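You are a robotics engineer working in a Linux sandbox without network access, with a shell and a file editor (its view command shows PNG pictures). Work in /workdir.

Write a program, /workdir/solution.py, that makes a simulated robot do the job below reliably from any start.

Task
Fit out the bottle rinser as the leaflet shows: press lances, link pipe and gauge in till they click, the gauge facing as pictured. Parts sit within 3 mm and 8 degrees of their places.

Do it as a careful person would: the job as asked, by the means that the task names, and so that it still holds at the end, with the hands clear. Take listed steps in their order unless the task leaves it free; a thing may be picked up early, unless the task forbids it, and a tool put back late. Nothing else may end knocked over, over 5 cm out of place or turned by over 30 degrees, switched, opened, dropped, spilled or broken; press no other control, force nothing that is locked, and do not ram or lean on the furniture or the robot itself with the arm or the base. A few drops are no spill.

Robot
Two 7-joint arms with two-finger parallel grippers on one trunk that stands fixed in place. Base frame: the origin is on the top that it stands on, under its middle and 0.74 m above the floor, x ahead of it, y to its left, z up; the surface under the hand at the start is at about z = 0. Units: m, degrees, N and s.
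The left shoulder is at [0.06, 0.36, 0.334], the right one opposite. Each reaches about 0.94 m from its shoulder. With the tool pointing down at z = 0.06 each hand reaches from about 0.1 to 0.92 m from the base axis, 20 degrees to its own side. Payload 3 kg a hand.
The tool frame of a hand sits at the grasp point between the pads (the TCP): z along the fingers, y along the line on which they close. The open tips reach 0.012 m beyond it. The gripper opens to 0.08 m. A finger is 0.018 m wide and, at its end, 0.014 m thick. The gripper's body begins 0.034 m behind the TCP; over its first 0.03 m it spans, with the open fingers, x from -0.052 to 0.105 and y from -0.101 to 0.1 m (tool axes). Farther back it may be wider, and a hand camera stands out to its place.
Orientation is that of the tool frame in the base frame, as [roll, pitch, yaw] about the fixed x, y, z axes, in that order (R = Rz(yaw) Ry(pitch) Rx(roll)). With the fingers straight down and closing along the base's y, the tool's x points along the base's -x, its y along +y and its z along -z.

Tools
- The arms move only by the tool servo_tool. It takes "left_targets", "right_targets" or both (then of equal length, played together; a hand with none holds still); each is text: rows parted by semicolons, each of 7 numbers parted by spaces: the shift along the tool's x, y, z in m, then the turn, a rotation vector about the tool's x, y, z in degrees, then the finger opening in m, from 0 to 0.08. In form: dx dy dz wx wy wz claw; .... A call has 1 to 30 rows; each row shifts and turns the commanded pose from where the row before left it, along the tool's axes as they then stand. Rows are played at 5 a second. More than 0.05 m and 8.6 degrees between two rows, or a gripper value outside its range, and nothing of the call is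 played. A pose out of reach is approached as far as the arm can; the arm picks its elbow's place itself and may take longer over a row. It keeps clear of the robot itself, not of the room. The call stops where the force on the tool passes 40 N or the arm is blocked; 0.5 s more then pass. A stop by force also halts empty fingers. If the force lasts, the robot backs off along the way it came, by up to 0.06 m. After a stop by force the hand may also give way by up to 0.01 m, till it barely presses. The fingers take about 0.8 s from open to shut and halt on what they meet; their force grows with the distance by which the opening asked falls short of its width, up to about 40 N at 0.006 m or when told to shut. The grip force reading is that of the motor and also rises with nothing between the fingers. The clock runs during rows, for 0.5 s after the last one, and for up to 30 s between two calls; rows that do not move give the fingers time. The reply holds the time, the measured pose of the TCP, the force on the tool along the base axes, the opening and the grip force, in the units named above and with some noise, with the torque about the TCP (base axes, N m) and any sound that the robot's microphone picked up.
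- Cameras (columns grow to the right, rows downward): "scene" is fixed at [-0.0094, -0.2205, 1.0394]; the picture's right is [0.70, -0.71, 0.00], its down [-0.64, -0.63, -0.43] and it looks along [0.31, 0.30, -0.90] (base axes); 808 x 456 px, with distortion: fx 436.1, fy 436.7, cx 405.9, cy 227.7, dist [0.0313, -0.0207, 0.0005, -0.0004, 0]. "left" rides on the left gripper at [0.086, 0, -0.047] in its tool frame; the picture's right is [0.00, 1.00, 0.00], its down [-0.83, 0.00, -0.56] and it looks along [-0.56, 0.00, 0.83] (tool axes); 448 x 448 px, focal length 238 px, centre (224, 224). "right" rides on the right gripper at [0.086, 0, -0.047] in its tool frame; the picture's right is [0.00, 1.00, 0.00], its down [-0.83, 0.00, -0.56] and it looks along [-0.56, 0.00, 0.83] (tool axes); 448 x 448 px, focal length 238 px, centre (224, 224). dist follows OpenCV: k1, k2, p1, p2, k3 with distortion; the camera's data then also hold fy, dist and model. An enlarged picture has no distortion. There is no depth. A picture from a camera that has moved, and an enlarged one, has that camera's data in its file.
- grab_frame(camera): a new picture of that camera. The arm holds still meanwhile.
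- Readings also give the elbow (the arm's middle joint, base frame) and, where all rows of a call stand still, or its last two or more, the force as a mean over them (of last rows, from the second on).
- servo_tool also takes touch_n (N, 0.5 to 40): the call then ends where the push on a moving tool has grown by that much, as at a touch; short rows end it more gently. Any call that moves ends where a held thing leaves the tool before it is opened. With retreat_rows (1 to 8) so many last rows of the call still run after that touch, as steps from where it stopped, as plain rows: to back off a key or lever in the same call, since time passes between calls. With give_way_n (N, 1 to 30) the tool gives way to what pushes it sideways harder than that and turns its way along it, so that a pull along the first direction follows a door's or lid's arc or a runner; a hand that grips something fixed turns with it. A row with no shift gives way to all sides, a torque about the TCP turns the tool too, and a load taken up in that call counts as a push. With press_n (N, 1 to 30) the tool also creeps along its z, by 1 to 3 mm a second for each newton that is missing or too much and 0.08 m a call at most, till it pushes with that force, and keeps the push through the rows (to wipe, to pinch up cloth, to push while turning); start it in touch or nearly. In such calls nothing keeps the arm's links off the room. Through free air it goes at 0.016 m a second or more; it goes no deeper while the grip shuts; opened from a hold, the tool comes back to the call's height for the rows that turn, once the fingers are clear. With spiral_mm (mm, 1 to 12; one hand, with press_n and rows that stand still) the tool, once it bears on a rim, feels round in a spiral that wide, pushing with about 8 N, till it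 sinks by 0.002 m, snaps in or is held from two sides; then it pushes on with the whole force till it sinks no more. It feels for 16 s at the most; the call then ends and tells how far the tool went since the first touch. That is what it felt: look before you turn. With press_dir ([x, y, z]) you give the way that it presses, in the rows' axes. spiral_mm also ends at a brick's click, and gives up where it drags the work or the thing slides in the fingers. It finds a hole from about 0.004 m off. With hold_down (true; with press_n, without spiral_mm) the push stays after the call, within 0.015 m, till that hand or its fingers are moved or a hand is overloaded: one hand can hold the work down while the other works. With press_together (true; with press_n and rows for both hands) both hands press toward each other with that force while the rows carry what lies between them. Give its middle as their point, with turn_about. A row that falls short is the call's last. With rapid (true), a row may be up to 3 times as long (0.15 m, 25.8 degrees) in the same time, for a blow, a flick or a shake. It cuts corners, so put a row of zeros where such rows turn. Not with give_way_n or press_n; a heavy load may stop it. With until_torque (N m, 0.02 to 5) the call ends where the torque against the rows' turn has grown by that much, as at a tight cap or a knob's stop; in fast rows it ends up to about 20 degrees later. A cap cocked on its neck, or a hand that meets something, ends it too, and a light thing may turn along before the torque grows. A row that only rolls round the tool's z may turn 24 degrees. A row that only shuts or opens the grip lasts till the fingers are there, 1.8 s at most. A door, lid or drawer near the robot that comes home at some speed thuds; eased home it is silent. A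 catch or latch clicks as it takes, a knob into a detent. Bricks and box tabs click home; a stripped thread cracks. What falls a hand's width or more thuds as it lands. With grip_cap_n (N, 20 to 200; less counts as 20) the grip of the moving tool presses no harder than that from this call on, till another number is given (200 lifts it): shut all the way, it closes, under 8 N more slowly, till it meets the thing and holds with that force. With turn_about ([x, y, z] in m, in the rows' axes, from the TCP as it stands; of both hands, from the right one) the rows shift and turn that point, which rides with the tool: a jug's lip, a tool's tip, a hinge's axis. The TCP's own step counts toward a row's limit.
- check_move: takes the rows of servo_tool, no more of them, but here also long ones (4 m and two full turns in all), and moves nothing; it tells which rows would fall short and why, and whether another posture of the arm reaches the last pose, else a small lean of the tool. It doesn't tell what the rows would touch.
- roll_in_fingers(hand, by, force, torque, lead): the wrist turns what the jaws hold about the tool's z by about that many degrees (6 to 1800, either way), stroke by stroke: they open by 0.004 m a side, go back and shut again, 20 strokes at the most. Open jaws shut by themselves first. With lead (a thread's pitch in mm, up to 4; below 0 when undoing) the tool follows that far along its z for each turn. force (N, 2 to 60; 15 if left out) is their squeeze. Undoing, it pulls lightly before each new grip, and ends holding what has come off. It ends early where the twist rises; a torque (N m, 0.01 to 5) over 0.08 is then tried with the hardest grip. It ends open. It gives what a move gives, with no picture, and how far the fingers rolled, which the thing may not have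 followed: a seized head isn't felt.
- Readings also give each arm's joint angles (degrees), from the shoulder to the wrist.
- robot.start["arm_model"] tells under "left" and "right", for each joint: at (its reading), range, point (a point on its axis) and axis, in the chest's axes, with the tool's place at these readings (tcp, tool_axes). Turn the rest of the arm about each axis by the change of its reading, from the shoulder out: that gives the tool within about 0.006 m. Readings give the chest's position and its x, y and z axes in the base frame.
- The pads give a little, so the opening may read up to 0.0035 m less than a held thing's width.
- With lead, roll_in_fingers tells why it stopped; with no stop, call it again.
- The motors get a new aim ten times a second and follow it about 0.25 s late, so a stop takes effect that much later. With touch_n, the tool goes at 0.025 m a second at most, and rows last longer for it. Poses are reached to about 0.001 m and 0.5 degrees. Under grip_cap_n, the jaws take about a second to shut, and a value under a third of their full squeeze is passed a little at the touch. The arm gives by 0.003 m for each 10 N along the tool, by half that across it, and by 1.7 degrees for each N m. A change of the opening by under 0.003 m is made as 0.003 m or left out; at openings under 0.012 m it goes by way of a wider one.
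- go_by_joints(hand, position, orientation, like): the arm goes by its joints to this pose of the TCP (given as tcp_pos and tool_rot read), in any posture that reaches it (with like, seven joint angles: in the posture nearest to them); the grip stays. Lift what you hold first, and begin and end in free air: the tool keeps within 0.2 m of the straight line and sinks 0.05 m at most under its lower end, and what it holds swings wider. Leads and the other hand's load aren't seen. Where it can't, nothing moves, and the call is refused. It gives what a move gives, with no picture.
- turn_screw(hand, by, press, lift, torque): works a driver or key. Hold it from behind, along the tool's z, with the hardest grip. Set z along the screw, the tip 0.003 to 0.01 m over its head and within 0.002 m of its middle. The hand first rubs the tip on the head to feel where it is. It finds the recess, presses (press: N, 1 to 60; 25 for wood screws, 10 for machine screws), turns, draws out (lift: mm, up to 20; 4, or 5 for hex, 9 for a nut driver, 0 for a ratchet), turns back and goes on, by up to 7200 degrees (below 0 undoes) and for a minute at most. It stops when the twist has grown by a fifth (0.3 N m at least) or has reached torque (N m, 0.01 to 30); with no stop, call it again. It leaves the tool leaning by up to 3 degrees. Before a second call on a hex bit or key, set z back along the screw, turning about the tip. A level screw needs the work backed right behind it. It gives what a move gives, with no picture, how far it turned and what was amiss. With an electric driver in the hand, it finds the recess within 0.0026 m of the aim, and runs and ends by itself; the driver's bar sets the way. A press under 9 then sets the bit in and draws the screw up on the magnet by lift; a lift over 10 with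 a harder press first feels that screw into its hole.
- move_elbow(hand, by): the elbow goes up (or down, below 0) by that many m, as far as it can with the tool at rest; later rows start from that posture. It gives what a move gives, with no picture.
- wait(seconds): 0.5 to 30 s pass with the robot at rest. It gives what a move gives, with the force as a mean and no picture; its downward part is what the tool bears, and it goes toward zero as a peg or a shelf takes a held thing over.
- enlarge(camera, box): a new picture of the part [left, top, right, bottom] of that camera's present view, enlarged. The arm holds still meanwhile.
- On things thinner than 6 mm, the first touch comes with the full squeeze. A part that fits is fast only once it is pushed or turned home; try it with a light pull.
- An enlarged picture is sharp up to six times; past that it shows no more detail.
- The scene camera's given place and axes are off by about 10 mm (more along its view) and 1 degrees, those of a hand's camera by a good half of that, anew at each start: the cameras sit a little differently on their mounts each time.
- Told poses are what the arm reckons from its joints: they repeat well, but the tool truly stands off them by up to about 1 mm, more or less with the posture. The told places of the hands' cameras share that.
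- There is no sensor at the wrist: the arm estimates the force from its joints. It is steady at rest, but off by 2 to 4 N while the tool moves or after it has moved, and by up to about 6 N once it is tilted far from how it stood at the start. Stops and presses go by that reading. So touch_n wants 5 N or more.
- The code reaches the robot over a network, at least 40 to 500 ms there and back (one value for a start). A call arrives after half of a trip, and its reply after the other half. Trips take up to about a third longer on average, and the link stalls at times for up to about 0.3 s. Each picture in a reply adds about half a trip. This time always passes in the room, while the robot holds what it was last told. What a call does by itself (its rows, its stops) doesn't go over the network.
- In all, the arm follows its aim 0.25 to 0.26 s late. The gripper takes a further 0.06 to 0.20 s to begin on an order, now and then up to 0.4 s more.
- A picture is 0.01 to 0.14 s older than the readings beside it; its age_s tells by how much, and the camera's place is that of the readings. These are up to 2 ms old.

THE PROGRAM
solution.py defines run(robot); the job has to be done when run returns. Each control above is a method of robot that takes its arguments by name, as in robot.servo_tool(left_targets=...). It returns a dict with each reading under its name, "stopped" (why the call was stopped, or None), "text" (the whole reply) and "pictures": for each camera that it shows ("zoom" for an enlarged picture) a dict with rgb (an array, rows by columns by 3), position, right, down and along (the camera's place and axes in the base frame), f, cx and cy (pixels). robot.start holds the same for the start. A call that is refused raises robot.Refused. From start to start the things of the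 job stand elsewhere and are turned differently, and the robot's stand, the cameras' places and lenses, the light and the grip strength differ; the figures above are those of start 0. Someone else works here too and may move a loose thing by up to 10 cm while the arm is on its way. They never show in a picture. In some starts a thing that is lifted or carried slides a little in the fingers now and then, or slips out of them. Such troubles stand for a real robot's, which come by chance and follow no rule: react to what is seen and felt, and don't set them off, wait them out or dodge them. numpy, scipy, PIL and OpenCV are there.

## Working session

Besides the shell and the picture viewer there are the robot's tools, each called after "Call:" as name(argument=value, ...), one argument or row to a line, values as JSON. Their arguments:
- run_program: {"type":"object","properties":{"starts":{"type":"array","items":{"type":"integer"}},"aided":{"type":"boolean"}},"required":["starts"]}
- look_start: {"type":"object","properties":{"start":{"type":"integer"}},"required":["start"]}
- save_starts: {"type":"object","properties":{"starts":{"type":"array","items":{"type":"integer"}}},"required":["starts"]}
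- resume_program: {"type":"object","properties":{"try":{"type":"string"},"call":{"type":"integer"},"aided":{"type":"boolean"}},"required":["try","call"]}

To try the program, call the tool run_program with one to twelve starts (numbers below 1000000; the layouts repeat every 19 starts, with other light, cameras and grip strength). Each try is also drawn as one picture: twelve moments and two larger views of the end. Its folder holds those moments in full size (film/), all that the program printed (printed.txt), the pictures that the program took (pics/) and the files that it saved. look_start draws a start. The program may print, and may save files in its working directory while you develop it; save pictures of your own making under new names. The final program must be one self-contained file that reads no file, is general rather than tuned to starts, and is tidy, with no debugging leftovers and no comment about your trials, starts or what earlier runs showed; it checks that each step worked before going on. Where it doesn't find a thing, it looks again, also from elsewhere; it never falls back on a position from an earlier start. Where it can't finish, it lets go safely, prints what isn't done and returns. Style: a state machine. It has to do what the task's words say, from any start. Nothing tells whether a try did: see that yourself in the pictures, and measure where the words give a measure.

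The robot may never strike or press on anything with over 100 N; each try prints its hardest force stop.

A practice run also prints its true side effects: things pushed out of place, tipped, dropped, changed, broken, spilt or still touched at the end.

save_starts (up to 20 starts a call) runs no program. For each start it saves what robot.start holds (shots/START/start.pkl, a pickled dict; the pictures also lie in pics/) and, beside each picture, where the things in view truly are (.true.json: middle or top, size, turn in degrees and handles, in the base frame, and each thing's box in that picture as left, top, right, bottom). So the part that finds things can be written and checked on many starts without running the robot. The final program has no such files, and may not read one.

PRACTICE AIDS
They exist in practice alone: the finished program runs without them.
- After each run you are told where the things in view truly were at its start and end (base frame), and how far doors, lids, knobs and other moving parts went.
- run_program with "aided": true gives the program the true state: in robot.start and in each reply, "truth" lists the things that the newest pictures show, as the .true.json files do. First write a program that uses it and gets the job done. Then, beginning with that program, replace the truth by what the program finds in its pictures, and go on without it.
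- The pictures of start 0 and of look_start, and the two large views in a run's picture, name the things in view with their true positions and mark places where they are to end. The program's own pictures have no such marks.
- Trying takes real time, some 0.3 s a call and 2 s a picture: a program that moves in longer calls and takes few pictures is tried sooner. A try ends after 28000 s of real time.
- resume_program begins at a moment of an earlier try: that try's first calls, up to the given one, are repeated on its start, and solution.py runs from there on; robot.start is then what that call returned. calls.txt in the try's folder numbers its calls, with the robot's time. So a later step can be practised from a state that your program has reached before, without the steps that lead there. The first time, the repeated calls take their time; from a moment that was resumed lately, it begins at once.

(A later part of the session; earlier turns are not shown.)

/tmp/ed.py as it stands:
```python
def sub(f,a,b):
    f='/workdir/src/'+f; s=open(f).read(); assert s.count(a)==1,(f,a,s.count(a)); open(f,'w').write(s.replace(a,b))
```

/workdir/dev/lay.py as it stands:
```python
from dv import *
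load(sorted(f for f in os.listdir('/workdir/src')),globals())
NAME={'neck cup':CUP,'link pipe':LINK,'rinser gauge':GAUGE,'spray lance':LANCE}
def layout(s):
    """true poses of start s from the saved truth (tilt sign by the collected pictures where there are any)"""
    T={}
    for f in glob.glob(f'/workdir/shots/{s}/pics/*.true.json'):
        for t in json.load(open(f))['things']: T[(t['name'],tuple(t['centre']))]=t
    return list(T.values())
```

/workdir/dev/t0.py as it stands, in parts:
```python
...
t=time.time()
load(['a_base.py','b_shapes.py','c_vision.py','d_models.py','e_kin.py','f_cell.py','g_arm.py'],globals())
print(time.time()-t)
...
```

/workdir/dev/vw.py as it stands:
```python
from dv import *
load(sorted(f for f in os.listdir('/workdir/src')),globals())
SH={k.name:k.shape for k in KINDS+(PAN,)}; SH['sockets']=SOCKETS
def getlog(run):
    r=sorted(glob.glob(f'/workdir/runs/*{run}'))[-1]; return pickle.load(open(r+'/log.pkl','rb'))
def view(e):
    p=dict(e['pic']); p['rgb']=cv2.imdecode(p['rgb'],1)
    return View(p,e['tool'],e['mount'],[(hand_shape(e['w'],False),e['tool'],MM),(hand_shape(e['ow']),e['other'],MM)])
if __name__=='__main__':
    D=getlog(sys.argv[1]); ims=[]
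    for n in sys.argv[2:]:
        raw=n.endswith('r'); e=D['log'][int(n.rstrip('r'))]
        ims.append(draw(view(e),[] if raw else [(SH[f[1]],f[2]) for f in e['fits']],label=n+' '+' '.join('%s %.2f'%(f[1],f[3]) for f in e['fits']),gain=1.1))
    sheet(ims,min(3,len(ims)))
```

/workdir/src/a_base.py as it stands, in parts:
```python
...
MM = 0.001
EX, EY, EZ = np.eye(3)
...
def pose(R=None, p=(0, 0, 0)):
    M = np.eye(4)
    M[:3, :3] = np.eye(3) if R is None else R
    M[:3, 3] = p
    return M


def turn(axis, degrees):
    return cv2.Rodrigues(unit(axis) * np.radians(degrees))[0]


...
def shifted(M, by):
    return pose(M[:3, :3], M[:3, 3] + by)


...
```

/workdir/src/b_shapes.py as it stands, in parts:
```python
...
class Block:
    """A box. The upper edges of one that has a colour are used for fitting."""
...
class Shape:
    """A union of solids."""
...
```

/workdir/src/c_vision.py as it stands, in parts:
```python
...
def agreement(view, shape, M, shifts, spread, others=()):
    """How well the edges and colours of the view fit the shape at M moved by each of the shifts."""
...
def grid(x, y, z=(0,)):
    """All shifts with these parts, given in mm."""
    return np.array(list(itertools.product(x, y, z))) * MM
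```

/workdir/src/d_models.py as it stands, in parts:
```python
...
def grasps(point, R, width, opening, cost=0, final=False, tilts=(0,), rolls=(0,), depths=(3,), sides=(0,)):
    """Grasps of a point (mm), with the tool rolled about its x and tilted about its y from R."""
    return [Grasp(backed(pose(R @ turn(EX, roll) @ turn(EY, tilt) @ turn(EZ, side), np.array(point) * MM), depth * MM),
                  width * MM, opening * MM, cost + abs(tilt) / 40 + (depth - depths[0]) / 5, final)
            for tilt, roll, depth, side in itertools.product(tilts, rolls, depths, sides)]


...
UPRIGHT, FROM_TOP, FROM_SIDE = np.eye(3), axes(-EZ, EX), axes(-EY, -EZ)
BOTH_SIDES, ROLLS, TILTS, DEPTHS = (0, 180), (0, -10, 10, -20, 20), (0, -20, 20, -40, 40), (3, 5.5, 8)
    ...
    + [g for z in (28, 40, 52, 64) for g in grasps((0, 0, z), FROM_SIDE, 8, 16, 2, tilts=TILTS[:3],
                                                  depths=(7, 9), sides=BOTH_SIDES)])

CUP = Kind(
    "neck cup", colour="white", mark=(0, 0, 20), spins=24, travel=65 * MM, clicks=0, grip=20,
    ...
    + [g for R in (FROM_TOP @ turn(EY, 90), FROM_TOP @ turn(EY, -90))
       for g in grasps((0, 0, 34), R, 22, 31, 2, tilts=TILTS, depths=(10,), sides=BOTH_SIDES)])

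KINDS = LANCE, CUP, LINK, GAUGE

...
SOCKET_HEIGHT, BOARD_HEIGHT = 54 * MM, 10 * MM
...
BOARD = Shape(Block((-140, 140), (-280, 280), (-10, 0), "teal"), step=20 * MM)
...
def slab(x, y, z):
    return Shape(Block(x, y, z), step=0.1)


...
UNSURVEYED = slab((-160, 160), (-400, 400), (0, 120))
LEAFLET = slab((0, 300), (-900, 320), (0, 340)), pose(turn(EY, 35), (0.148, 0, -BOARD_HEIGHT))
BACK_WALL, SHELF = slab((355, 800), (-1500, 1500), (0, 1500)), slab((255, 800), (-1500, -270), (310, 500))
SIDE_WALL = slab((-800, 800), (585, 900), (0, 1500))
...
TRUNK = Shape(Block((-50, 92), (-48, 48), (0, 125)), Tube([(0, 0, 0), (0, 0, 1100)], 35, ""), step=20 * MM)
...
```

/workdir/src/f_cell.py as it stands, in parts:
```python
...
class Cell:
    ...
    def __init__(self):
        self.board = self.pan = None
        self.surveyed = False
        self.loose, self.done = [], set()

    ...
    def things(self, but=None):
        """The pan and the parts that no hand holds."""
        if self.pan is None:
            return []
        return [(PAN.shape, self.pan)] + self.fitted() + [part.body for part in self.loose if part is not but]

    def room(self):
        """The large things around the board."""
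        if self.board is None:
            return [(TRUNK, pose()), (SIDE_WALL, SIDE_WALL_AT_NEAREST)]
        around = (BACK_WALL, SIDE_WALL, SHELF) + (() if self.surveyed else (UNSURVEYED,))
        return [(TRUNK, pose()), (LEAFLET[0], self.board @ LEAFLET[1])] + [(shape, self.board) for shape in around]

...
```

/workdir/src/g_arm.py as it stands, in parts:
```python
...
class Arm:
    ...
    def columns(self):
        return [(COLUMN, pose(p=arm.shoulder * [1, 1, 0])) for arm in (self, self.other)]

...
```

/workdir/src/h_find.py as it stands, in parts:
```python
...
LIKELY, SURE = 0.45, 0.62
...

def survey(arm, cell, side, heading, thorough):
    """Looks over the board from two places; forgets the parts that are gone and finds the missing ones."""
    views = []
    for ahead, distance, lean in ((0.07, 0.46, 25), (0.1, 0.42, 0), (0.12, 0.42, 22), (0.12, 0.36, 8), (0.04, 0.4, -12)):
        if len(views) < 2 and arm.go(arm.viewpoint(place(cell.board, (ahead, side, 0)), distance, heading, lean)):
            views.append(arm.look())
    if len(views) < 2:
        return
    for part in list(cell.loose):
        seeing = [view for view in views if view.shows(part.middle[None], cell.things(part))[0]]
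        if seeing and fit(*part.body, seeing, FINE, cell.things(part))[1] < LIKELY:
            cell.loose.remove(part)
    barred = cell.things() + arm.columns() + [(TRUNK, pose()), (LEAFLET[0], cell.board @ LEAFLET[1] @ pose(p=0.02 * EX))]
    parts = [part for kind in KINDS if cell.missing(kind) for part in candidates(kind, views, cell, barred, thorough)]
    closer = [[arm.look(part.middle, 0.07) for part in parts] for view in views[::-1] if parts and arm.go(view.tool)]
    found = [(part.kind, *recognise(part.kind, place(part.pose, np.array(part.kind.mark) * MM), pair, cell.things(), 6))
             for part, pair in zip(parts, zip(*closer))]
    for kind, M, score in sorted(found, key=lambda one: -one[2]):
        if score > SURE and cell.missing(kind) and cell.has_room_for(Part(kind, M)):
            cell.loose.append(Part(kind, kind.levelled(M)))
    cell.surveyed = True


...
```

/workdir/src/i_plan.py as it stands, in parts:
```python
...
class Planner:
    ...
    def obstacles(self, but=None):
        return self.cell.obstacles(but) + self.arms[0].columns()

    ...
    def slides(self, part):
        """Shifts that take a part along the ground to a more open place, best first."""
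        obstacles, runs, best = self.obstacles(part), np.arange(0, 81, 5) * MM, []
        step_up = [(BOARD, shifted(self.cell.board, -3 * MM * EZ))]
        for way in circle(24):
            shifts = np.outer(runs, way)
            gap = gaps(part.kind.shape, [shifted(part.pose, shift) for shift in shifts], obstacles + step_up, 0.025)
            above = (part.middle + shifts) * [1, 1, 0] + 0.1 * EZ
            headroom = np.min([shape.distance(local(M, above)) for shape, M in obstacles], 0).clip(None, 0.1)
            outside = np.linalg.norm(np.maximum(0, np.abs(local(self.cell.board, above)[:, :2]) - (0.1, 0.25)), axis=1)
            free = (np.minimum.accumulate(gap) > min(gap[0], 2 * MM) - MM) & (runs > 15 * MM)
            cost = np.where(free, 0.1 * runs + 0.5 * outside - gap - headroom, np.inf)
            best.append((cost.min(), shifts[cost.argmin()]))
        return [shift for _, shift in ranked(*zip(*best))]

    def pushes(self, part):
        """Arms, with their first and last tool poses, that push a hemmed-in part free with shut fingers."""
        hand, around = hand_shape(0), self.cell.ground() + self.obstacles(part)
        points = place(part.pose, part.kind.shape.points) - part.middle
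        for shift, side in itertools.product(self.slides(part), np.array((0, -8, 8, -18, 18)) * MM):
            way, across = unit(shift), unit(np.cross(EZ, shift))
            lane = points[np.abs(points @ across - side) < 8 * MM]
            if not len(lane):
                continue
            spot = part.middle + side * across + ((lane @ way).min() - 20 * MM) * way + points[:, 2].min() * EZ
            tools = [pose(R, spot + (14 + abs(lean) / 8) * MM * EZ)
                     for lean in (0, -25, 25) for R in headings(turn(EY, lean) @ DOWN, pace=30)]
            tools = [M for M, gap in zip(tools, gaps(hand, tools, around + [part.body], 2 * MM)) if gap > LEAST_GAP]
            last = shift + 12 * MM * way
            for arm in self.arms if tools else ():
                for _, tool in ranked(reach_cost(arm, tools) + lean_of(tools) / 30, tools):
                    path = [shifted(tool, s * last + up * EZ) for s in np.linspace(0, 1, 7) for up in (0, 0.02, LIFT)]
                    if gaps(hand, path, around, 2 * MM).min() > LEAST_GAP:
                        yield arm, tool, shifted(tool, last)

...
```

```bash
cd /workdir; cat src/j_job.py; cat dev/lf2.py; cat dev/debug.py; cat dev/drop.py
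```

```text
# ---------------------------------------------------------------- the job

State = enum.Enum("State", "WITHDRAW FIND_PAN CALIBRATE CHOOSE SEARCH APPROACH NUDGE PICK_UP CARRY PRESENT "
                           "TAKE_OVER SET_DOWN ALIGN INSERT PRESS RELEASE VERIFY INSPECT RECOVER GIVE_UP END")
MOST_TROUBLES, MOST_STATES = 12, 120
SLID = 5 * MM


class Job:
    """The state machine. Each state is a method of the same name that returns the next state."""

    def __init__(self, robot):
        self.cell, readings = Cell(), dict(robot.start)
        self.arms = left, right = [Arm(robot, name, readings, self.cell) for name in HANDS]
        left.other, right.other = right, left
        self.planner = Planner(self.cell, self.arms)
        self.arm = right
        self.calibrated = self.searched = False
        self.step = self.pick = self.taking = self.goal = None

    def run(self, state=State.WITHDRAW):
        troubles, states = collections.Counter(), collections.Counter()
        while state is not State.END:
            states[self.step] += 1
            if troubles[self.step] > MOST_TROUBLES or states[self.step] > MOST_STATES:
                state = State.GIVE_UP
            try:
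                state = getattr(self, state.name.lower())()
            except Trouble as trouble:
                print(f"{state.name.lower()}: {trouble}")
                troubles[self.step] += 1
                state = State.RECOVER

    @property
    def kind(self):
        return STEPS[self.step][0]

    def use(self, arm):
        """Makes this the working arm, with the other one out of its way."""
        self.arm = arm
        arm.other.park()

    # ---- getting ready

    def withdraw(self):
        for arm in self.arms:
            arm.park()
        return State.FIND_PAN

    def find_pan(self):
        arm, cell, best = self.arm, self.cell, (None, LIKELY)
        for side, lean in itertools.product((0, -0.2, 0.2), (0, 25)):
            if best[1] < SURE and arm.go(arm.viewpoint(np.array([0.36, side, 0]), 0.45, 0, lean)):
                view = arm.look()
                for pixel in blobs(view, PAN.colour, PAN.patch)[:4]:
                    point = ray(view, pixel, [SOCKET_HEIGHT + PAN.mark[2] * MM])[0]
                    closer = [arm.look(point, 0.2)]
                    M, _ = recognise(PAN, point, closer, span=16)
                    best = max(best, fit(PAN.shape, M, closer, FINE, cell.fitted(pan=M)), key=lambda found: found[1])
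                    if best[1] > SURE:
                        break
        if best[0] is None:
            raise Trouble("the pan isn't in sight")
        cell.set_pan(best[0])
        if self.calibrated:
            return State.CHOOSE
        cell.board = cell.pan @ BOARD_UNDER_PAN
        return State.CALIBRATE

    def calibrate(self):
        """Shows the sockets to each camera from several sides, which tells how it sits on its hand."""
        cell, sightings = self.cell, []
        for arm in (self.arm, self.arm.other):
            self.use(arm)
            inward, count = -np.sign(arm.shoulder[1]), 0
            for heading, lean in ((0, 0), (0, 34), (70, 34), (130, 30), (-70, 25), (35, 20), (100, 15), (-35, 30)):
                if count < 5 and arm.go(arm.viewpoint(cell.pan[:3, 3], 0.22, inward * heading, lean), detours=0):
                    view = arm.look(cell.pan[:3, 3], 0.11)
                    M, score = locate_sockets(cell.pan, view)
                    if score > 0.68:
                        sightings.append((arm, view.tool, inverse(view.camera) @ M))
                        cell.pan, count = fit_mounts(sightings, cell.pan), count + 1
            if count < 3:
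                raise Trouble(f"the {arm.name} camera doesn't find the sockets")
        cell.board, self.calibrated = cell.pan @ BOARD_UNDER_PAN, True
        return State.CHOOSE

    def choose(self):
        self.step = min(set(range(len(STEPS))) - self.cell.done, default=None)
        if self.arm.part:
            return State.CARRY
        if self.step is None:
            return State.INSPECT
        if self.searched and any(part.kind is self.kind for part in self.cell.loose):
            return State.APPROACH
        return State.SEARCH

    def search(self):
        """Surveys the board, and then looks from further places as long as a part is missing."""
        for k, (side, heading) in enumerate(((0, 0), (-0.2, 0), (0.2, 0), (0, 40), (0, -40), (-0.2, -50), (0.2, 50))):
            if side or heading:
                self.use(self.arms[0] if side > 0 or heading < 0 and not side else self.arms[1])
            survey(self.arm, self.cell, side, heading, thorough=k > 0)
            if not any(self.cell.missing(kind) for kind in KINDS):
                break
        if not any(part.kind is self.kind for part in self.cell.loose):
            raise Trouble(f"no {self.kind.name} is in sight")
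        self.searched = True
        return State.APPROACH

    # ---- fetching a part

    def approach(self):
        for pick in itertools.islice(self.planner.picks(self.step, self.arm), 30):
            self.use(pick.arm)
            self.arm.fingers(pick.grasp.opening)
            if self.arm.go(backed(pick.tool, STAND_OFF), then=[pick.tool, shifted(pick.tool, LIFT * EZ)]):
                self.pick = pick
                return State.PICK_UP
        return State.NUDGE

    def nudge(self):
        """Pushes a part that no hand can grip to a more open place, and forgets where it was."""
        part = next(part for part in self.cell.loose if part.kind is self.kind)
        try:
            for arm, first, last in itertools.islice(self.planner.pushes(part), 12):
                self.use(arm)
                arm.fingers(0)
                if arm.go(shifted(first, LIFT * EZ), then=[first, last]):
                    arm.push(first, last)
                    return State.SEARCH
            raise Trouble(f"no hand gets at the {self.kind.name}")
        finally:
            self.cell.loose.remove(part)

    def pick_up(self):
        arm, pick, part, kind = self.arm, self.pick, self.pick.part, self.kind
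        view = arm.look(part.middle, kind.shape.radius + 12 * MM)
        M, score = refit(kind.shape, pick.pose, [view], self.cell.things(part), 1.5, 1.5)
        if score < SURE or righted(kind, M, [view]) is not M:
            self.cell.loose.remove(part)
            raise Trouble(f"the {kind.name} isn't where it was")
        part.pose = pick.pose = kind.levelled(M)
        tool = self.planner.adjusted(pick)
        if tool is None:
            arm.setbacks.append(pick.tool)
            return State.APPROACH
        arm.take(part, pick.pose, pick.grasp, tool)
        self.cell.loose.remove(part)
        arm.way_out = shifted(arm.tool, LIFT * EZ)
        arm.leave()
        return State.CARRY

    @staticmethod
    def examine(arm):
        """Sees how the part sits in the fingers; tells how far it has slid, infinitely far if it doesn't show."""
        kind, expected = arm.part.kind, arm.tool @ arm.hold
        if not arm.grips:
            raise Trouble(f"the {kind.name} has slipped out")
        view = arm.look(place(expected, kind.shape.middle), kind.shape.radius + 12 * MM)
        M, score = locate_in_hand(kind.shape, expected, view)
        if score < LIKELY:
            return np.inf
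        arm.hold = inverse(arm.tool) @ M
        return np.linalg.norm(place(M, kind.shape.points) - place(expected, kind.shape.points), axis=1).max()

    def carry(self):
        arm = self.arm
        if np.isinf(self.examine(arm)) or arm.part.kind is not self.kind:
            return State.SET_DOWN
        for _, tool in itertools.islice(self.planner.placings(arm, self.step, arm.grasp, arm.hold), 8):
            if arm.go(shifted(tool, (self.kind.travel + HOVER) * EZ), then=[tool, backed(tool, STAND_OFF)]):
                return State.ALIGN
        return State.PRESENT

    def present(self):
        """Holds the part out to the other hand, and brings that one up to it."""
        giver, taker = self.arm, self.arm.other
        takings = self.planner.takings(giver, self.kind, giver.grasp, giver.hold, self.planner.finishing(self.step))
        for grasp, M in itertools.islice(takings, 4):
            taker.park()
            taker.fingers(grasp.opening)
            for meeting in itertools.islice(self.planner.meetings(giver, M @ grasp.tool), 6):
                tool = meeting @ M @ grasp.tool
                if giver.go(meeting, [backed(meeting, STAND_OFF)]) and taker.go(backed(tool, STAND_OFF), [tool]):
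                    self.taking = grasp, inverse(giver.hold) @ M
                    return State.TAKE_OVER
        return State.SET_DOWN

    def take_over(self):
        giver, taker, (grasp, spin), shape = self.arm, self.arm.other, self.taking, self.kind.shape
        if self.examine(giver) > SLID:
            return State.CARRY
        M = giver.tool @ giver.hold @ spin
        view = taker.look(place(M, shape.middle), shape.radius + 12 * MM)
        M, score = refit(shape, M, [view], (), 1.5, 1.5)
        if score < LIKELY:
            raise Trouble(f"the {taker.name} camera doesn't find the {self.kind.name}")
        taker.take(giver.part, M, grasp, M @ grasp.tool)
        self.arm = taker
        giver.let_go()
        giver.park()
        return State.CARRY

    def set_down(self):
        """Lays the part on a free piece of the board, to be picked up in a better way."""
        arm, part = self.arm, self.arm.part
        self.use(arm)
        for tool in itertools.islice(self.planner.free_places(arm), 20):
            if arm.go(shifted(tool, 20 * MM * EZ), then=[tool, backed(tool, STAND_OFF)]):
                arm.feel(shifted(tool, -4 * MM * EZ), force=6)
                part.pose = tool @ arm.hold
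                self.cell.loose.append(part)
                arm.let_go()
                return State.CHOOSE
        raise Trouble(f"there is no place to put the {part.kind.name} down")

    # ---- fitting a part

    def sight_pan(self, view, others=()):
        """The pan's pose as this view shows it, or None; follows the pan if it has slid."""
        cell = self.cell
        pan, score = refit(SOCKETS, cell.pan, [view], cell.fitted() + list(others), 1.5, 0.4)
        if score < LIKELY:
            return None
        if np.linalg.norm(pan[:2, 3] - cell.pan[:2, 3]) > 1.5 * MM:
            cell.set_pan(pan)
        return pan

    def align(self):
        """Sees the part and the sockets from the same place and sets the part right over its seat."""
        arm, kind = self.arm, self.kind
        if self.examine(arm) > SLID:
            return State.CARRY
        held = arm.tool @ arm.hold
        view = arm.look(self.cell.seat(self.step)[:3, 3] + (0.6 * kind.travel + 15 * MM) * EZ, 75 * MM)
        pan = self.sight_pan(view, [(kind.shape, held)])
        if pan is None:
            print("The pan isn't where it was.")
            return State.FIND_PAN
        seat = min(kind.alike(pan @ STEPS[self.step][1]), key=lambda M: apart(M, held)[1])
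        self.goal = seat @ inverse(arm.hold)
        arm.settle(shifted(self.goal, (kind.travel + HOVER) * EZ))
        return State.INSERT

    @property
    def is_in(self):
        return self.arm.tool[2, 3] - self.goal[2, 3] < 4 * MM

    def lower(self):
        """Lowers the part till it touches."""
        if not self.arm.feel(shifted(self.arm.tool, (self.goal[2, 3] - self.arm.tool[2, 3] - 6 * MM) * EZ), force=7):
            raise Trouble(f"the {self.kind.name} has passed its place")

    def insert(self):
        arm = self.arm
        arm.way_out, arm.snaps = arm.tool, 0
        self.lower()
        for _ in range(3):
            height = arm.tool[2, 3]
            if not self.is_in:
                arm.press(14, rows=15)
            if not self.is_in and height - arm.tool[2, 3] < 2 * MM:
                arm.press(12, rows=3, spiral_mm=5)
            if self.is_in or height - arm.tool[2, 3] < 2 * MM:
                break
            self.lower()
        if not (self.is_in and arm.grips):
            raise Trouble(f"the {self.kind.name} doesn't go into its place")
        return State.PRESS if self.kind.clicks else State.RELEASE

    def press(self):
        arm = self.arm
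        for force in (22, 30):
            if not arm.snaps:
                arm.press(force)
        if not arm.snaps:
            arm.feel(shifted(arm.tool, -14 * MM * EZ), force=38, pace=MM)
        if not arm.snaps and not arm.feel(shifted(self.goal, 8 * MM * EZ), force=6, pace=MM):
            raise Trouble(f"the {self.kind.name} doesn't click, and a light pull lifts it")
        return State.RELEASE

    def release(self):
        self.cell.done.add(self.step)
        self.arm.let_go()
        return State.VERIFY

    def seen_in_place(self, steps, view):
        """Those of the steps whose parts this view shows within 3 mm and 8 degrees of their places."""
        pan, seen = self.sight_pan(view), set()
        for step in () if pan is None else steps:
            kind, seat = STEPS[step][0], pan @ STEPS[step][1]
            M, score = refit(kind.shape, seat, [view], [(PAN.shape, pan)] + self.cell.fitted(step, pan), 2, 3)
            distance, turned = apart(M, seat)
            if score > LIKELY and distance < 3 * MM and turned < 8 and righted(kind, M, [view]) is M:
                seen.add(step)
        return seen

    def confirm(self, steps):
        """Looks at the rinser from several sides till each of the steps is seen to be done; reopens the others."""
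        arm, cell, open_steps = self.arm, self.cell, set(steps)
        inward = -np.sign(arm.shoulder[1])
        for heading, lean in ((0, 35), (60, 45), (0, 0), (120, 35), (-40, 35)):
            target = cell.pan[:3, 3] + 20 * MM * EZ
            if open_steps and arm.go(arm.viewpoint(target, 0.26, inward * heading, lean)):
                open_steps -= self.seen_in_place(open_steps, arm.look(target, 0.125))
        cell.done -= open_steps
        if open_steps:
            raise Trouble("not seen in place: " + ", ".join(STEPS[step][0].name for step in open_steps))

    def verify(self):
        middle = place(self.cell.seat(self.step), self.kind.shape.middle)
        if not self.seen_in_place([self.step], self.arm.look(middle, 75 * MM)):
            self.confirm([self.step])
        return State.CHOOSE

    # ---- ending

    def inspect(self):
        self.confirm(self.cell.done)
        for arm in self.arms:
            arm.park()
        print("The rinser is fitted out.")
        return State.END

    def recover(self):
        """Frees the hands after a trouble, the empty one first."""
        for arm in sorted(self.arms, key=lambda a: a.part is not None):
            arm.setbacks.append(arm.aim)
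            arm.stand(2)
            if arm.part and not arm.grips:
                arm.part = None
            if not arm.part and arm.grasp:
                arm.fingers(arm.grasp.opening)
            arm.leave()
        self.searched &= self.arm.part is not None
        self.use(self.arm)
        self.arm.park()
        return State.CHOOSE if self.calibrated else State.FIND_PAN

    def give_up(self):
        """Puts down what is held, withdraws and tells what is left to do."""
        for arm in self.arms:
            with contextlib.suppress(Trouble):
                if arm.part:
                    self.arm = arm
                    self.set_down()
            with contextlib.suppress(Trouble):
                if arm.part:
                    arm.feel(shifted(arm.tool, -arm.tool[2, 3] * EZ), force=6)
                    arm.let_go()
            with contextlib.suppress(Trouble):
                arm.park()
        left = collections.Counter(kind.name for step, (kind, _) in enumerate(STEPS) if step not in self.cell.done)
        print("Not fitted: " + (", ".join(f"{count} x {name}" for name, count in left.items()) or "nothing") + ".")
        return State.END


def run(robot):
    Job(robot).run()
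from vw import *
SHEET=Shape(Block((-210,210),(0,320),(-3,0),"white"),step=20*MM)
def sheet_pose(board,x,y,yaw): return board@pose(turn(EZ,yaw-90)@turn(EX,54),(x*MM,y*MM,-BOARD_HEIGHT))
def locate_leaflet(board,views):
    shifts,trials=grid(range(-20,21,2),range(-110,111,3)),[]
    for yaw in np.arange(-6,6.1,1):
        M=sheet_pose(board,172,0,yaw)
        score=sum(agreement(v,SHEET,M,shifts,2*MM) for v in views)
        trials.append((score.max(),shifted(M,shifts[score.argmax()])))
    s,M=max(trials,key=lambda t:t[0])
    return M,s/2
ims=[]
for r in sorted(glob.glob('/workdir/runs/02[01]*')+glob.glob('/workdir/runs/01[56]*'))[int(sys.argv[1])::2]:
    D=pickle.load(open(r+'/log.pkl','rb')); E=[e for e in D['log'] if e['pic']['f']<260][1:3]; V=[view(e) for e in E]
    t=[t for e in D['log'] for t in e['truth'] or [] if 'leaflet' in t['name']][0]; board=D['pan']@BOARD_UNDER_PAN
    t0=time.time(); M,s=locate_leaflet(board,V); yaw=np.degrees(np.arctan2(M[1,0],M[0,0])); mid=M[:3,3]+0.0965*(turn(EZ,yaw+90)@EX)
    print(r[-11:],'%.2f'%s,((mid-t['centre'])[:2]*1000).round(),round(yaw-t['yaw'],1),'%.0fs'%(time.time()-t0))
    if len(ims)<3: ims.append(draw(V[0],[(SHEET,M)]))
if sys.argv[1]=='0': sheet(ims,3)


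# ======== development only
import pickle as _pk, time as _tm, builtins as _bi
np.set_printoptions(precision=2,suppress=True,linewidth=200)
_LOG=[]; _F=open('trace.txt','w'); _J=[]
def _p(*a): _bi.print(*a,file=_F,flush=True)
def print(*a): _bi.print(*a); _p('!!',*a)
_TN={'lance':'spray lance','neck cup':'neck cup','link pipe':'link pipe','gauge':'rinser gauge'}
def _kind(shape): return next((k for k in KINDS+(PAN,) if k.shape is shape),None)
def _err(shape,M):
    k=_kind(shape); T=[t for t in _J[0].arm.readings.get('truth') or [] if k and t['name']==_TN.get(k.name)]
    if not T: return ''
    c=place(M,shape.middle); t=min(T,key=lambda t:np.linalg.norm(c-t['centre']))
    return 'err %s tilt %.1f/%s'%(((c-t['centre'])*1000).round(1),angle(M[:3,2],EZ),t['tilt'])
import io as _io
_SN=[]
def _ids():
    d={id(k):('kind',i) for i,k in enumerate(KINDS)}
    d.update({id(g):('grasp',i,j) for i,k in enumerate(KINDS) for j,g in enumerate(k.grasps)})
    d.update({id(v):('global',n) for n,v in globals().items() if isinstance(v,type) and v.__module__==Job.__module__})
    return d
_ID={}
def _snap(job,name):
    _ID or _ID.update(_ids()); b=_io.BytesIO(); R=job.arm.readings; keep={k:R.pop(k) for k in('pictures','text') if k in R}
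    class P(_pk.Pickler):
        def persistent_id(self,o): return ('robot',) if o is job.arm.robot else ('none',) if isinstance(o,View) else _ID.get(id(o))
    P(b).dump(job); R.update(keep); _SN.append((_N[0],name,b.getvalue()))
def _unsnap(b,robot):
    class U(_pk.Unpickler):
        def persistent_load(self,p): return robot if p[0]=='robot' else None if p[0]=='none' else KINDS[p[1]] if p[0]=='kind' else KINDS[p[1]].grasps[p[2]] if p[0]=='grasp' else globals()[p[1]]
    return U(_io.BytesIO(b)).load()
def _wrap_state(name):
    f=getattr(Job,name)
    def g(self):
        _J[:]=[self]; _snap(self,name); t=_tm.process_time(); _p('>>',name.upper(),'step',self.step,self.arm.name,'clock',self.arm.readings.get('clock'),'call',_N[0])
        try: return f(self)
        finally:
            if name=='approach' and self.pick:
                k=self.pick; _p('   pick',k.arm.name,k.part.kind.name,k.part.kind.grasps.index(k.grasp) if k.grasp in k.part.kind.grasps else -1,'w',k.grasp.width,'at',k.tool[:3,3]*1000,'lean %.0f'%lean_of(k.tool))
            if _tm.process_time()-t>8: _p('   cpu %.0f'%(_tm.process_time()-t))
    setattr(Job,name,g)
for _s in State:
    if hasattr(Job,_s.name.lower()): _wrap_state(_s.name.lower())
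_N=[0]; _call=Arm.call
def _c(self,control,**a):
    r=_call(self,control,**a); _N[0]+=1
    o={k:(np.round(v,2).tolist() if k=='press_dir' else v) for k,v in a.items() if not k.endswith('_targets')}
    if control=='go_by_joints': o=''
    if control in('servo_tool','go_by_joints') and (o or r['stopped'] or r.get('heard')):
        _p('     call',_N[0],self.name,o,'tcp',self.tool[:3,3]*1000,'F',np.array(r[self.name+'_wrist_force']),'w %.1f'%(self.width*1000),r['stopped'] or '',r.get('heard') or '')
    if control=='check_move' and 'short' in r['text'] and 'joint' not in r['text']: _p('     check',_N[0],r['text'][:200])
    if 'spiral_mm' in a: _p('     ',r['text'][:300])
    return r
Arm.call=_c
_route=Arm.route
def _r(self,goal,*a,**k):
    t=_tm.process_time(); legs=_route(self,goal,*a,**k)
    if not legs or len(legs)>3 or _tm.process_time()-t>4: _p('     route',self.name,goal[:3,3]*1000,'lean %.0f'%lean_of(goal),legs and len(legs),'cpu %.0f'%(_tm.process_time()-t))
    return legs
Arm.route=_r
_look=Arm.look
def _l(self,*a):
    v=_look(self,*a); p=self.readings['pictures']['zoom' if a else self.name]; v.n=len(_LOG)
    _LOG.append(dict(call=_N[0],cam=self.name,pic={k:p[k] for k in('rgb','f','cx','cy')},tool=self.tool,other=self.other.tool,w=self.width,ow=self.other.width,mount=self.mount,truth=self.readings.get('truth'),fits=[])); return v
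Arm.look=_l
def _wrap_fit(name,views_at,shape_of):
    f=globals()[name]
    def g(*a,**k):
        _D[0]+=1
        try: M,s=f(*a,**k)
        finally: _D[0]-=1
        if not _D[0]:
            shape=shape_of(a); vs=a[views_at]; vs=list(vs) if isinstance(vs,(list,tuple)) else [vs]; kd=_kind(shape); nm=kd.name if kd else 'sockets'
            M0=a[0] if name=='locate_sockets' else a[1]; d=''
            if np.ndim(M0)==2:
                R=vs[0].tool[:3,:3] if name=='locate_in_hand' else np.eye(3)
                d='moved %s %s'%((M[:3,3]-M0[:3,3])@R*1000,np.degrees(Rotation.from_matrix(M[:3,:3]@M0[:3,:3].T).as_rotvec())@R)
            _p('    ',name,nm,'v%s'%[v.n for v in vs],'%.2f'%s,d or place(M,shape.middle)*1000,_err(shape,M))
            for v in vs: _LOG[v.n]['fits'].append((name,nm,M,s,M0))
        return M,s
    globals()[name]=g
_D=[0]
_wrap_fit('refit',2,lambda a:a[0]); _wrap_fit('locate_in_hand',2,lambda a:a[0]); _wrap_fit('recognise',2,lambda a:a[0].shape); _wrap_fit('locate_sockets',1,lambda a:SOCKETS)
_run=run
def run(robot):
    try:
        if '_RESUME' in globals():
            r,c,st=_RESUME; _N[0]=c
            job=_unsnap(next(b for n,name,b in _pk.load(open(f'/workdir/runs/{r}/snaps.pkl','rb')) if n==c and name==st),robot)
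            fresh=Job.__new__(Job)
            if '_patch' in globals(): _patch(job)
            job.run(State[st.upper()])
        else: _run(robot)
    finally:
        _pk.dump(_SN,open('snaps.pkl','wb'))
        for e in _LOG: e['pic']['rgb']=cv2.imencode('.png',e['pic']['rgb'])[1]
        _pk.dump(dict(log=_LOG,pan=_J[0].cell.pan),open('log.pkl','wb')); _p('end clock',_J[0].arm.readings.get('clock'),'calls',_N[0],'cpu',_tm.process_time())

_dropped=set(); _carry=Job.carry; _rng=[]
def _dc(self):
    a=self.arm
    if not _rng: _rng.append(np.random.default_rng(int(abs(a.mount[0,3])*1e8)))
    r=_rng[0]
    if self.step not in _dropped:
        _dropped.add(self.step)
        if self.step in (0,2,3,5,6,7):
            for _ in range(5):
                if a.go(shifted(a.tool@pose(turn(r.normal(size=3),r.uniform(0,15))),np.r_[r.normal(0,0.015,2),r.uniform(0,0.03)]),detours=0): break
            a.fingers(a.grasp.opening+0.01); _p('!! test drop',self.kind.name); a.part=None
            self.searched=False; return State.RECOVER
    return _carry(self)
Job.carry=_dc
```

```bash
cd /workdir; cat /tmp/ed.py; cat dev/u3.py; cat dev/snap.py; cat dev/p10.py; cat dev/sim.py | head -120; ls runs | tail -20
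```

```text
def sub(f,a,b):
    f='/workdir/src/'+f; s=open(f).read(); assert s.count(a)==1,(f,a,s.count(a)); open(f,'w').write(s.replace(a,b))
from snap import *
import lay
NM={id(v):k for k,v in vars(lay).items() if isinstance(v,Shape)}; NM[id(LEAFLET[0])]='LEAF'; NM.update({id(k.shape):k.name for k in KINDS+(PAN,)})
J=job_at(sys.argv[1],int(sys.argv[2]),'nudge'); c=J.cell; P=J.planner; k=J.kind; part=[p for p in c.loose if p.kind is k][0]; R=[]
print(part.middle,local(c.board,part.middle))
for M in k.alike(part.pose):
    for i,g in enumerate(k.grasps):
        T=M@g.tool
        if lean_of(T)>STEEPEST: continue
        w=min((gaps(hand_shape(g.opening),[T],[o],0.01)[0],NM[id(o[0])]) for o in c.ground()+P.obstacles(part))
        R.append((w[0],w[1],i,g,T))
R.sort(key=lambda r:-r[0])
for w,n,i,g,T in R[:14]: print('%.1f'%(w*1000),n,i,g.width,(T[:3,3]*1000).round(),'lean %d'%lean_of(T),'way %.1f'%(1000*way_gap(g,T,P.obstacles(part),LIFT)),[reach_cost(a,[T])[0].round(1) for a in J.arms])
print([(s*1000).round() for s in P.slides(part)][:5])
from lay import *
import io,lay
class Rob:
    class Refused(Exception): pass
def snaps(run): return pickle.load(open(glob.glob(f'/workdir/runs/*{run}')[-1]+'/snaps.pkl','rb'))
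def unsnap(b,robot=None):
    robot=robot or Rob()
    class U(pickle.Unpickler):
        def persistent_load(self,p): return robot if p[0]=='robot' else None if p[0]=='none' else KINDS[p[1]] if p[0]=='kind' else KINDS[p[1]].grasps[p[2]] if p[0]=='grasp' else vars(lay)[p[1]]
    return U(io.BytesIO(b)).load()
def job_at(run,call,state=None): return unsnap(next(b for n,name,b in snaps(run) if n>=call and state in(None,name)))
from p8 import *
ims=[]
for seed in map(int,sys.argv[1:]):
    s,cell,arms,P,step,part=scene(seed); out=[]
    for k in range(4):
        r=quality(P,arms,step,part); out.append(r)
        if r!='none': break
        t=time.time(); pu=next(P.pushes(part),None); out.append('%ds'%(time.time()-t))
        if pu is None: out.append('NOPUSH'); break
        sh=pu[2][:3,3]-pu[1][:3,3]; sh=sh-0.014*unit(sh); out.append((sh[:2]*1000).round().tolist())
        part.pose=shifted(part.pose,sh)
    print(seed,part.kind.name,out,flush=True)
from p1 import *
import builtins
class Rob:
    class Refused(Exception): pass
    def __init__(s,st): s.start=st; s.n=0; s.swings=0; s.low=99
    def servo_tool(s,**k):
        h='left' if 'left_targets' in k else 'right'; a=s.A[h]; T=a.tool; path=[]
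        for r in k[h+'_targets'].split(';'):
            v=np.array(r.split(),float); N=T@small(np.r_[v[:3],np.radians(v[3:6])]); path+=sweep(T,N,0.015,4); T=N
        q=a.joints
        for P in path:
            r=a.chain.follow(q,[P])
            if r is None: break
            q=r[0]
        put(a,q); s.low=min(s.low,a.chain.margin(q)); s.n+=1
        a.readings[h+'_gripper_width']=v[6] if v[6]>0 else a.grasp.width
        return dict(stopped=None)
    def go_by_joints(s,hand,like,**k): put(s.A[hand],np.array(like)); s.swings+=1; return dict(stopped=None)
    def check_move(s,**k): return {}
class V:
    tool=np.eye(4)
Arm.look=lambda s,*a:V()
import lay; lay.refit=lambda shape,M,*a:(M,0.9); lay.locate_in_hand=lambda shape,M,v:(M,0.9); lay.righted=lambda k,M,v:M
def _ins(s): s.arm.straight(s.goal); return State.RELEASE
Job.insert=_ins; Job.verify=lambda s:State.CHOOSE
Job.inspect=lambda s:(s.withdraw(),State.END)[1]
def _search(s):
    s.cell.loose=[p for p in s.all if not any(p is d for d in s.used)]; s.searched=True; return State.APPROACH
Job.search=_search
_rel=Job.release
def _release(s): s.used.append(s.arm.part); return _rel(s)
Job.release=_release
LOG=[]
for n in('approach','present','set_down','carry','take_over'):
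    def w(n,f):
        def g(s):
            t=time.time(); r=f(s)
            if n=='approach': LOG.append('%d%s%s'%(s.step,s.arm.name[0],'' if s.pick.grasp.final and lean_of(s.pick.tool)<1 else '(w%d l%d)'%(s.pick.grasp.width*1000,lean_of(s.pick.tool))))
            elif n=='set_down': LOG.append('SETDOWN')
            elif n=='present': LOG.append('meet%s'%s.arm.tool[:3,3].round(2).tolist() if r is State.TAKE_OVER else 'nomeet')
            if time.time()-t>10: LOG.append('%s:%ds'%(n,time.time()-t))
            return r
        setattr(Job,n,g)
    w(n,getattr(Job,n))
lay.print=lambda *a:LOG.append('!!'+' '.join(map(str,a)))
def make(s):
    st=pickle.load(open(f'/workdir/shots/{s}/start.pkl','rb')); rb=Rob(st); J=Job(rb); rb.A={a.name:a for a in J.arms}; c=J.cell
    c.pan=L[s][0]; c.board=c.pan@BOARD_UNDER_PAN; c.surveyed=J.calibrated=J.searched=True
    J.all=[Part(NAME[n],M) for n,M in L[s][1]]; J.used=[]; c.loose=list(J.all)
    for a in J.arms: put(a,a.easy)
    LOG.clear(); return J,rb
if __name__=='__main__':
    for s in map(int,sys.argv[1:]):
        J,rb=make(s); t=time.time(); J.run(State.CHOOSE)
        builtins.print(s,' '.join(LOG),'| swings',rb.swings,'low %.0f'%rb.low,'%.0fs'%(time.time()-t),flush=True)
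016_start2
016_start5
016_start7
016_start8
016_start9
017_start9
018_start9
019_start9
020_start12
020_start13
020_start14
020_start17
020_start18
020_start2
020_start7
020_start9
021_start1
021_start11
021_start4
021_start6
```

```bash
cd /workdir; cat > /tmp/e1.py <<'EOF'
from ed import sub
sub('d_models.py','''LEAFLET = slab((0, 300), (-900, 320), (0, 340)), pose(turn(EY, 35), (0.148, 0, -BOARD_HEIGHT))
''','''SHEET = Shape(Block((-210, 210), (0, 320), (-3, 0), "white"), step=20 * MM)
LEANING = pose(turn(EZ, -90) @ turn(EX, 54), (0.172, 0, -BOARD_HEIGHT))
LEAFLET, LEAFLET_RANGE, NEXT_LEAFLET = (slab(across, (-20, 340), (-300, front)) for across, front in
                                        (((-230, 230), 3), ((-320, 320), 20), ((300, 900), 20)))
''')
sub('f_cell.py','''        self.board = self.pan = None
''','''        self.board = self.pan = self.sheet = None
''')
sub('f_cell.py','''    def room(self):
''','''    def leaflets(self):
        """The leaflet behind the board, or all the room that it may take up, and the one beside it."""
        leaning = self.board @ LEANING
        return [(LEAFLET_RANGE, leaning) if self.sheet is None else (LEAFLET, self.sheet), (NEXT_LEAFLET, leaning)]

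    def room(self):
''')
sub('f_cell.py','''[(TRUNK, pose()), (LEAFLET[0], self.board @ LEAFLET[1])] + [(shape''','''[(TRUNK, pose())] + self.leaflets() + [(shape''')
sub('h_find.py','''def survey(arm''','''def locate_sheet(board, views):
    """The pose of the leaflet that leans behind the board, or None if the views don't show it clearly."""
    shifts, trials = grid(range(-20, 21, 2), range(-110, 111, 3)), []
    for yaw in range(-6, 7):
        M = board @ LEANING
        M[:3, :3] = turn(EZ, yaw) @ M[:3, :3]
        score = np.mean([agreement(view, SHEET, M, shifts, 2 * MM) for view in views], 0)
        trials.append((score.max(), shifted(M, shifts[score.argmax()])))
    score, M = max(trials, key=lambda trial: trial[0])
    return M if score > SURE else None


def survey(arm''')
sub('h_find.py','''    barred = cell.things() + arm.columns() + [(TRUNK, pose()), (LEAFLET[0], cell.board @ LEAFLET[1] @ pose(p=0.02 * EX))]
''','''    if cell.sheet is None:
        cell.sheet = locate_sheet(cell.board, views)
    printed = [(shape, M @ pose(p=0.06 * EY)) for shape, M in cell.leaflets()]
    barred = cell.things() + arm.columns() + [(TRUNK, pose())] + printed
''')
# lengthwise collar grasp
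sub('d_models.py','''                                                  depths=(7, 9), sides=BOTH_SIDES)])
''','''                                                  depths=(7, 9), sides=BOTH_SIDES)]
    + grasps((0, 0, 8), FROM_SIDE @ turn(EZ, 90), 16, 26, 12, depths=(17.8,), sides=BOTH_SIDES))
''')
sub('d_models.py','''       for g in grasps((0, 0, 34), R, 22, 31, 2, tilts=TILTS, depths=(10,), sides=BOTH_SIDES)])
''','''       for g in grasps((0, 0, 34), R, 22, 31, 2, tilts=TILTS, depths=(10,), sides=BOTH_SIDES)
       + grasps((0, 0, 0.5), R, 16, 24, 1, tilts=TILTS, depths=(5, 8), sides=BOTH_SIDES)])
''')
sub('i_plan.py','''        obstacles, runs, best = self.obstacles(part), np.arange(0, 81, 5) * MM, []
        step_up = [(BOARD, shifted(self.cell.board, -3 * MM * EZ))]
''','''        obstacles, runs, best = self.obstacles(part), np.arange(0, 81, 5) * MM, []
        low = self.cell.obstacles(part) + [(BOARD, shifted(self.cell.board, -3 * MM * EZ))]
''')
sub('i_plan.py','obstacles + step_up, 0.025)','low, 0.025)')
sub('i_plan.py','''        for shift, side in itertools.product(self.slides(part), np.array((0, -8, 8, -18, 18)) * MM):
''','''        for shift, (_, side, rise) in itertools.product(self.slides(part), grid((0,), (0, -8, 8, -18, 18), (0, 10))):
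''')
sub('i_plan.py','''(14 + abs(lean) / 8) * MM * EZ)''','''(rise + (14 + abs(lean) / 8) * MM) * EZ)''')
EOF
PYTHONPATH=/tmp python /tmp/e1.py; ./build.sh; cat build.sh; cat dev/lay.py | head -40; cat dev/p8.py; grep -n LEAFLET dev/*.py | head
```

```text
#!/bin/bash
cd /workdir; if [ "$1" = final ]; then cat src/*.py > solution.py; else cat src/*.py dev/debug.py $1 > solution.py; fi; python -m py_compile solution.py && python -m pyflakes solution.py 2>/dev/null | head; rm -rf __pycache__
from dv import *
load(sorted(f for f in os.listdir('/workdir/src')),globals())
NAME={'neck cup':CUP,'link pipe':LINK,'rinser gauge':GAUGE,'spray lance':LANCE}
def layout(s):
    """true poses of start s from the saved truth (tilt sign by the collected pictures where there are any)"""
    T={}
    for f in glob.glob(f'/workdir/shots/{s}/pics/*.true.json'):
        for t in json.load(open(f))['things']: T[(t['name'],tuple(t['centre']))]=t
    return list(T.values())
from top import *
def scene(seed):
    rng=np.random.default_rng(seed); s=int(rng.integers(19)); cell,arms,P=setup(s); step=int(rng.choice([0,1,2,4,6,6,7,7])); k=STEPS[step][0]
    cell.done=set(range(step)); need=collections.Counter(x for x,_ in STEPS[step:]); keep=[]
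    for i in rng.permutation(len(cell.loose)):
        p=cell.loose[i]
        if need[p.kind]: need[p.kind]-=1; keep.append(p)
    cell.loose=keep; part=[p for p in keep if p.kind is k][0]; obs=P.obstacles(part)
    def rest(R,c):
        M=pose(R,c-R@k.shape.middle); pts=place(M,k.shape.points); on=np.any(np.all(np.abs(local(cell.board,pts)[:,:2])<[.14,.28],1))
        return shifted(M,(0.0102*on-pts[:,2].min())*EZ)
    def ok(M):
        c=local(cell.pan,place(M,k.shape.middle)); return gaps(k.shape,[M],obs,0.01)[0]>0 and not(-.0625<c[0]<.0725 and abs(c[1])<.125)
    while 1:
        R=turn(EZ,rng.uniform(0,360))@k.lies[rng.integers(len(k.lies))]; c=part.middle+np.r_[rng.normal(0,.04,2),0]
        if ok(rest(R,c)): break
    if rng.random()<.5:
        w=turn(EZ,rng.uniform(0,360))@EX*0.002
        for _ in range(30):
            if ok(rest(R,c+w)): c=c+w
    part.pose=rest(R,c); return s,cell,arms,P,step,part
def quality(P,arms,step,part):
    k=part.kind; pk=next((p for p in P.picks(step,arms[1]) if p.part is part),None)
    return 'none' if pk is None else 'direct' if pk.grasp.final else 'handover' if next(P.takings(pk.arm,k,pk.grasp,inverse(pk.grasp.tool),P.finishing(step)),None) else 'detour'
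def pic(cell,P,part,label,extra=[]): return top([(BOARD,cell.board)]+[o for o in P.obstacles() if o[0].radius<0.3 and o[0] is not UNSURVEYED]+extra,part.middle,n=330,label=label)
if __name__=='__main__':
    n=collections.Counter(); bad=[]
    for seed in range(int(sys.argv[1]),int(sys.argv[2])):
        s,cell,arms,P,step,part=scene(seed); t=time.time(); r=quality(P,arms,step,part); n[part.kind.name,r]+=1
        if r=='none': bad.append(seed)
    print(sorted(n.items()),bad)
dev/s3.py:5:NM={id(v):k for k,v in vars(lay).items() if isinstance(v,Shape)}; NM[id(LEAFLET[0])]='LEAF'; NM.update({id(k.shape):k.name for k in KINDS+(PAN,)})
dev/u3.py:3:NM={id(v):k for k,v in vars(lay).items() if isinstance(v,Shape)}; NM[id(LEAFLET[0])]='LEAF'; NM.update({id(k.shape):k.name for k in KINDS+(PAN,)})
```

```bash
cd /workdir/dev; sed -i "s/NM\[id(LEAFLET\[0\])\]='LEAF'; //" s3.py u3.py; cat p9.py; cat p1.py; cat s3.py
```

```text
from p8 import *
ims=[]
for seed in map(int,sys.argv[1:]):
    s,cell,arms,P,step,part=scene(seed); ims.append(pic(cell,P,part,f'{seed} {part.kind.name} tilt {angle(part.pose[:3,2],EZ):.0f} {part.middle[:2].round(2)}'))
sheet(ims,5,'/workdir/pics/a.png')
from lay import *
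L={}
for f in('lay0.pkl','lay1.pkl'): L.update(pickle.load(open(f,'rb')))
for s in range(19):
    if s in L: continue
    T=layout(s); la=[t['centre'] for t in T if t['name']=='spray lance']; pan=pose(p=[max(c[0] for c in la)-0.050,min(c[1] for c in la)-0.175,0.054]); P=[]
    for t in T:
        if t['name'] not in NAME: continue
        k=NAME[t['name']]
        R=turn(EZ,t['yaw'])@turn(EX,t['tilt']) if k is not GAUGE else turn(EZ,t['yaw']+180)@turn(EX,-90)
        P.append((t['name'],pose(R,np.array(t['centre'])-R@k.shape.middle)))
    L[s]=(pan,P)
class Fake:
    class Refused(Exception): pass
def setup(s):
    st=pickle.load(open(f'/workdir/shots/{s}/start.pkl','rb')); rb=Fake(); rb.start=st
    cell=Cell(); R=dict(st); arms=[Arm(rb,h,R,cell) for h in HANDS]; arms[0].other,arms[1].other=arms[1],arms[0]
    cell.pan=L[s][0]; cell.board=cell.pan@BOARD_UNDER_PAN; cell.surveyed=True
    cell.loose=[Part(NAME[n],M) for n,M in L[s][1]]
    for a in arms: put(a,a.easy)
    return cell,arms,Planner(cell,arms)
def put(a,q):
    T=a.chain.forward(q[None])[0][0]; R=a.readings
    R[a.name+'_joint angles']=q; R[a.name+'_tcp_pos']=T[:3,3]; R[a.name+'_tool_rot']=Rotation.from_matrix(T[:3,:3]).as_euler('xyz',degrees=True)
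def gname(k,g):
    return '%s#%d%s w%d p%s'%(k.name,k.grasps.index(g),'F' if g.final else '',g.width*1000,(g.tool[:3,3]*1000).round().astype(int).tolist())
if __name__=='__main__':
  for s in sorted(L)[int(sys.argv[1])::2]:
    cell,arms,P=setup(s); print('== start',s)
    for step,(k,_) in enumerate(STEPS):
        t=time.time(); pk=next(P.picks(step,arms[1]),None); dt=time.time()-t
        if pk is None: print(step,'NO PICK',k.name,'%.1fs'%dt); part=[p for p in cell.loose if p.kind is k][0]
        else:
            part=pk.part; gap=way_gap(pk.grasp,pk.tool,P.obstacles(part),LIFT); cell.loose.remove(part)
            hold=inverse(pk.grasp.tool); pl=next(P.placings(pk.arm,step,pk.grasp,hold),None); txt=''
            if pl: txt='direct %.1f lean %d'%(pl[0],lean_of(pl[1]))
            else:
                tk=next(P.takings(pk.arm,k,pk.grasp,hold,P.finishing(step)),None)
                if tk:
                    m=next(P.meetings(pk.arm,tk[1]@tk[0].tool),None)
                    txt='handover '+gname(k,tk[0])+' fin %.1f'%P.finishing(step)(pk.arm.other,tk[0])+(' meet %s lean %d/%d'%(m[:3,3].round(2),lean_of(m),lean_of(m@tk[1]@tk[0].tool)) if m is not None else ' NO MEET')
                else: txt='DETOUR'
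            if step>=6 or not pl or gap<0.005 or pl[0]>2: print(step,pk.arm.name,gname(k,pk.grasp),'lean %d gap %.1f'%(lean_of(pk.tool),gap*1000),txt,'%.1fs %.1fs'%(dt,time.time()-t))
        if part in cell.loose: cell.loose.remove(part)
        cell.done.add(step)
from sim import *
import lay
s,step=int(sys.argv[1]),int(sys.argv[2]); J,rb=make(s); c=J.cell
c.done=set(range(step)); J.used=[p for p in J.all if p.kind not in [k for k,_ in STEPS[step:]]]; c.loose=[p for p in J.all if not any(p is u for u in J.used)]
NM={id(v):k for k,v in vars(lay).items() if isinstance(v,Shape)}; NM.update({id(k.shape):k.name for k in KINDS+(PAN,)})
kc=Arm.keeps_clear; N=[0]
def k2(self,tools,postures,obs):
    r=kc(self,tools,postures,obs)
    if not r:
        w=[]
        for o in obs:
            g=self.link_gaps(postures,[o])
            if g.min()<0: w.append('link-%s %d@%d'%(NM.get(id(o[0]),'arm'),g.min()*1000,g.argmin()*100/len(g)))
        for nm,(sh,M) in zip('hp',[(hand_shape(self.width),np.eye(4))]+([(self.part.kind.shape,self.hold)] if self.part else [])):
            for o in obs+self.columns():
                g=gaps(sh,np.array(tools)@M,[o],TRAVEL_GAP)
                if g.min()<TRAVEL_GAP-MM: w.append('%s-%s %d(%d,%d)@%d'%(nm,NM.get(id(o[0]),'arm'),g.min()*1000,g[0]*1000,g[-1]*1000,g.argmin()*100/len(g)))
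        why.append(' '.join(w))
    return r
Arm.keeps_clear=k2; rt=Arm.route; why=[]
def r2(self,goal,then=(),detours=8):
    why.clear(); r=rt(self,goal,then,min(detours,30))
    if r is None:
        l=self.landing([goal,*then])
        builtins.print('no route',LOG[-1:],self.name,self.tool[:3,3].round(2),self.joints.round(),'->',goal[:3,3].round(3),'lean %d'%lean_of(goal),'landing',l if l is None else l.round(),len(why),why[:2]+why[-2:]); N[0]+=1
        if N[0]>3: builtins.print(LOG); sys.exit()
    return r
Arm.route=r2
J.run(State.CHOOSE); builtins.print(LOG)
```

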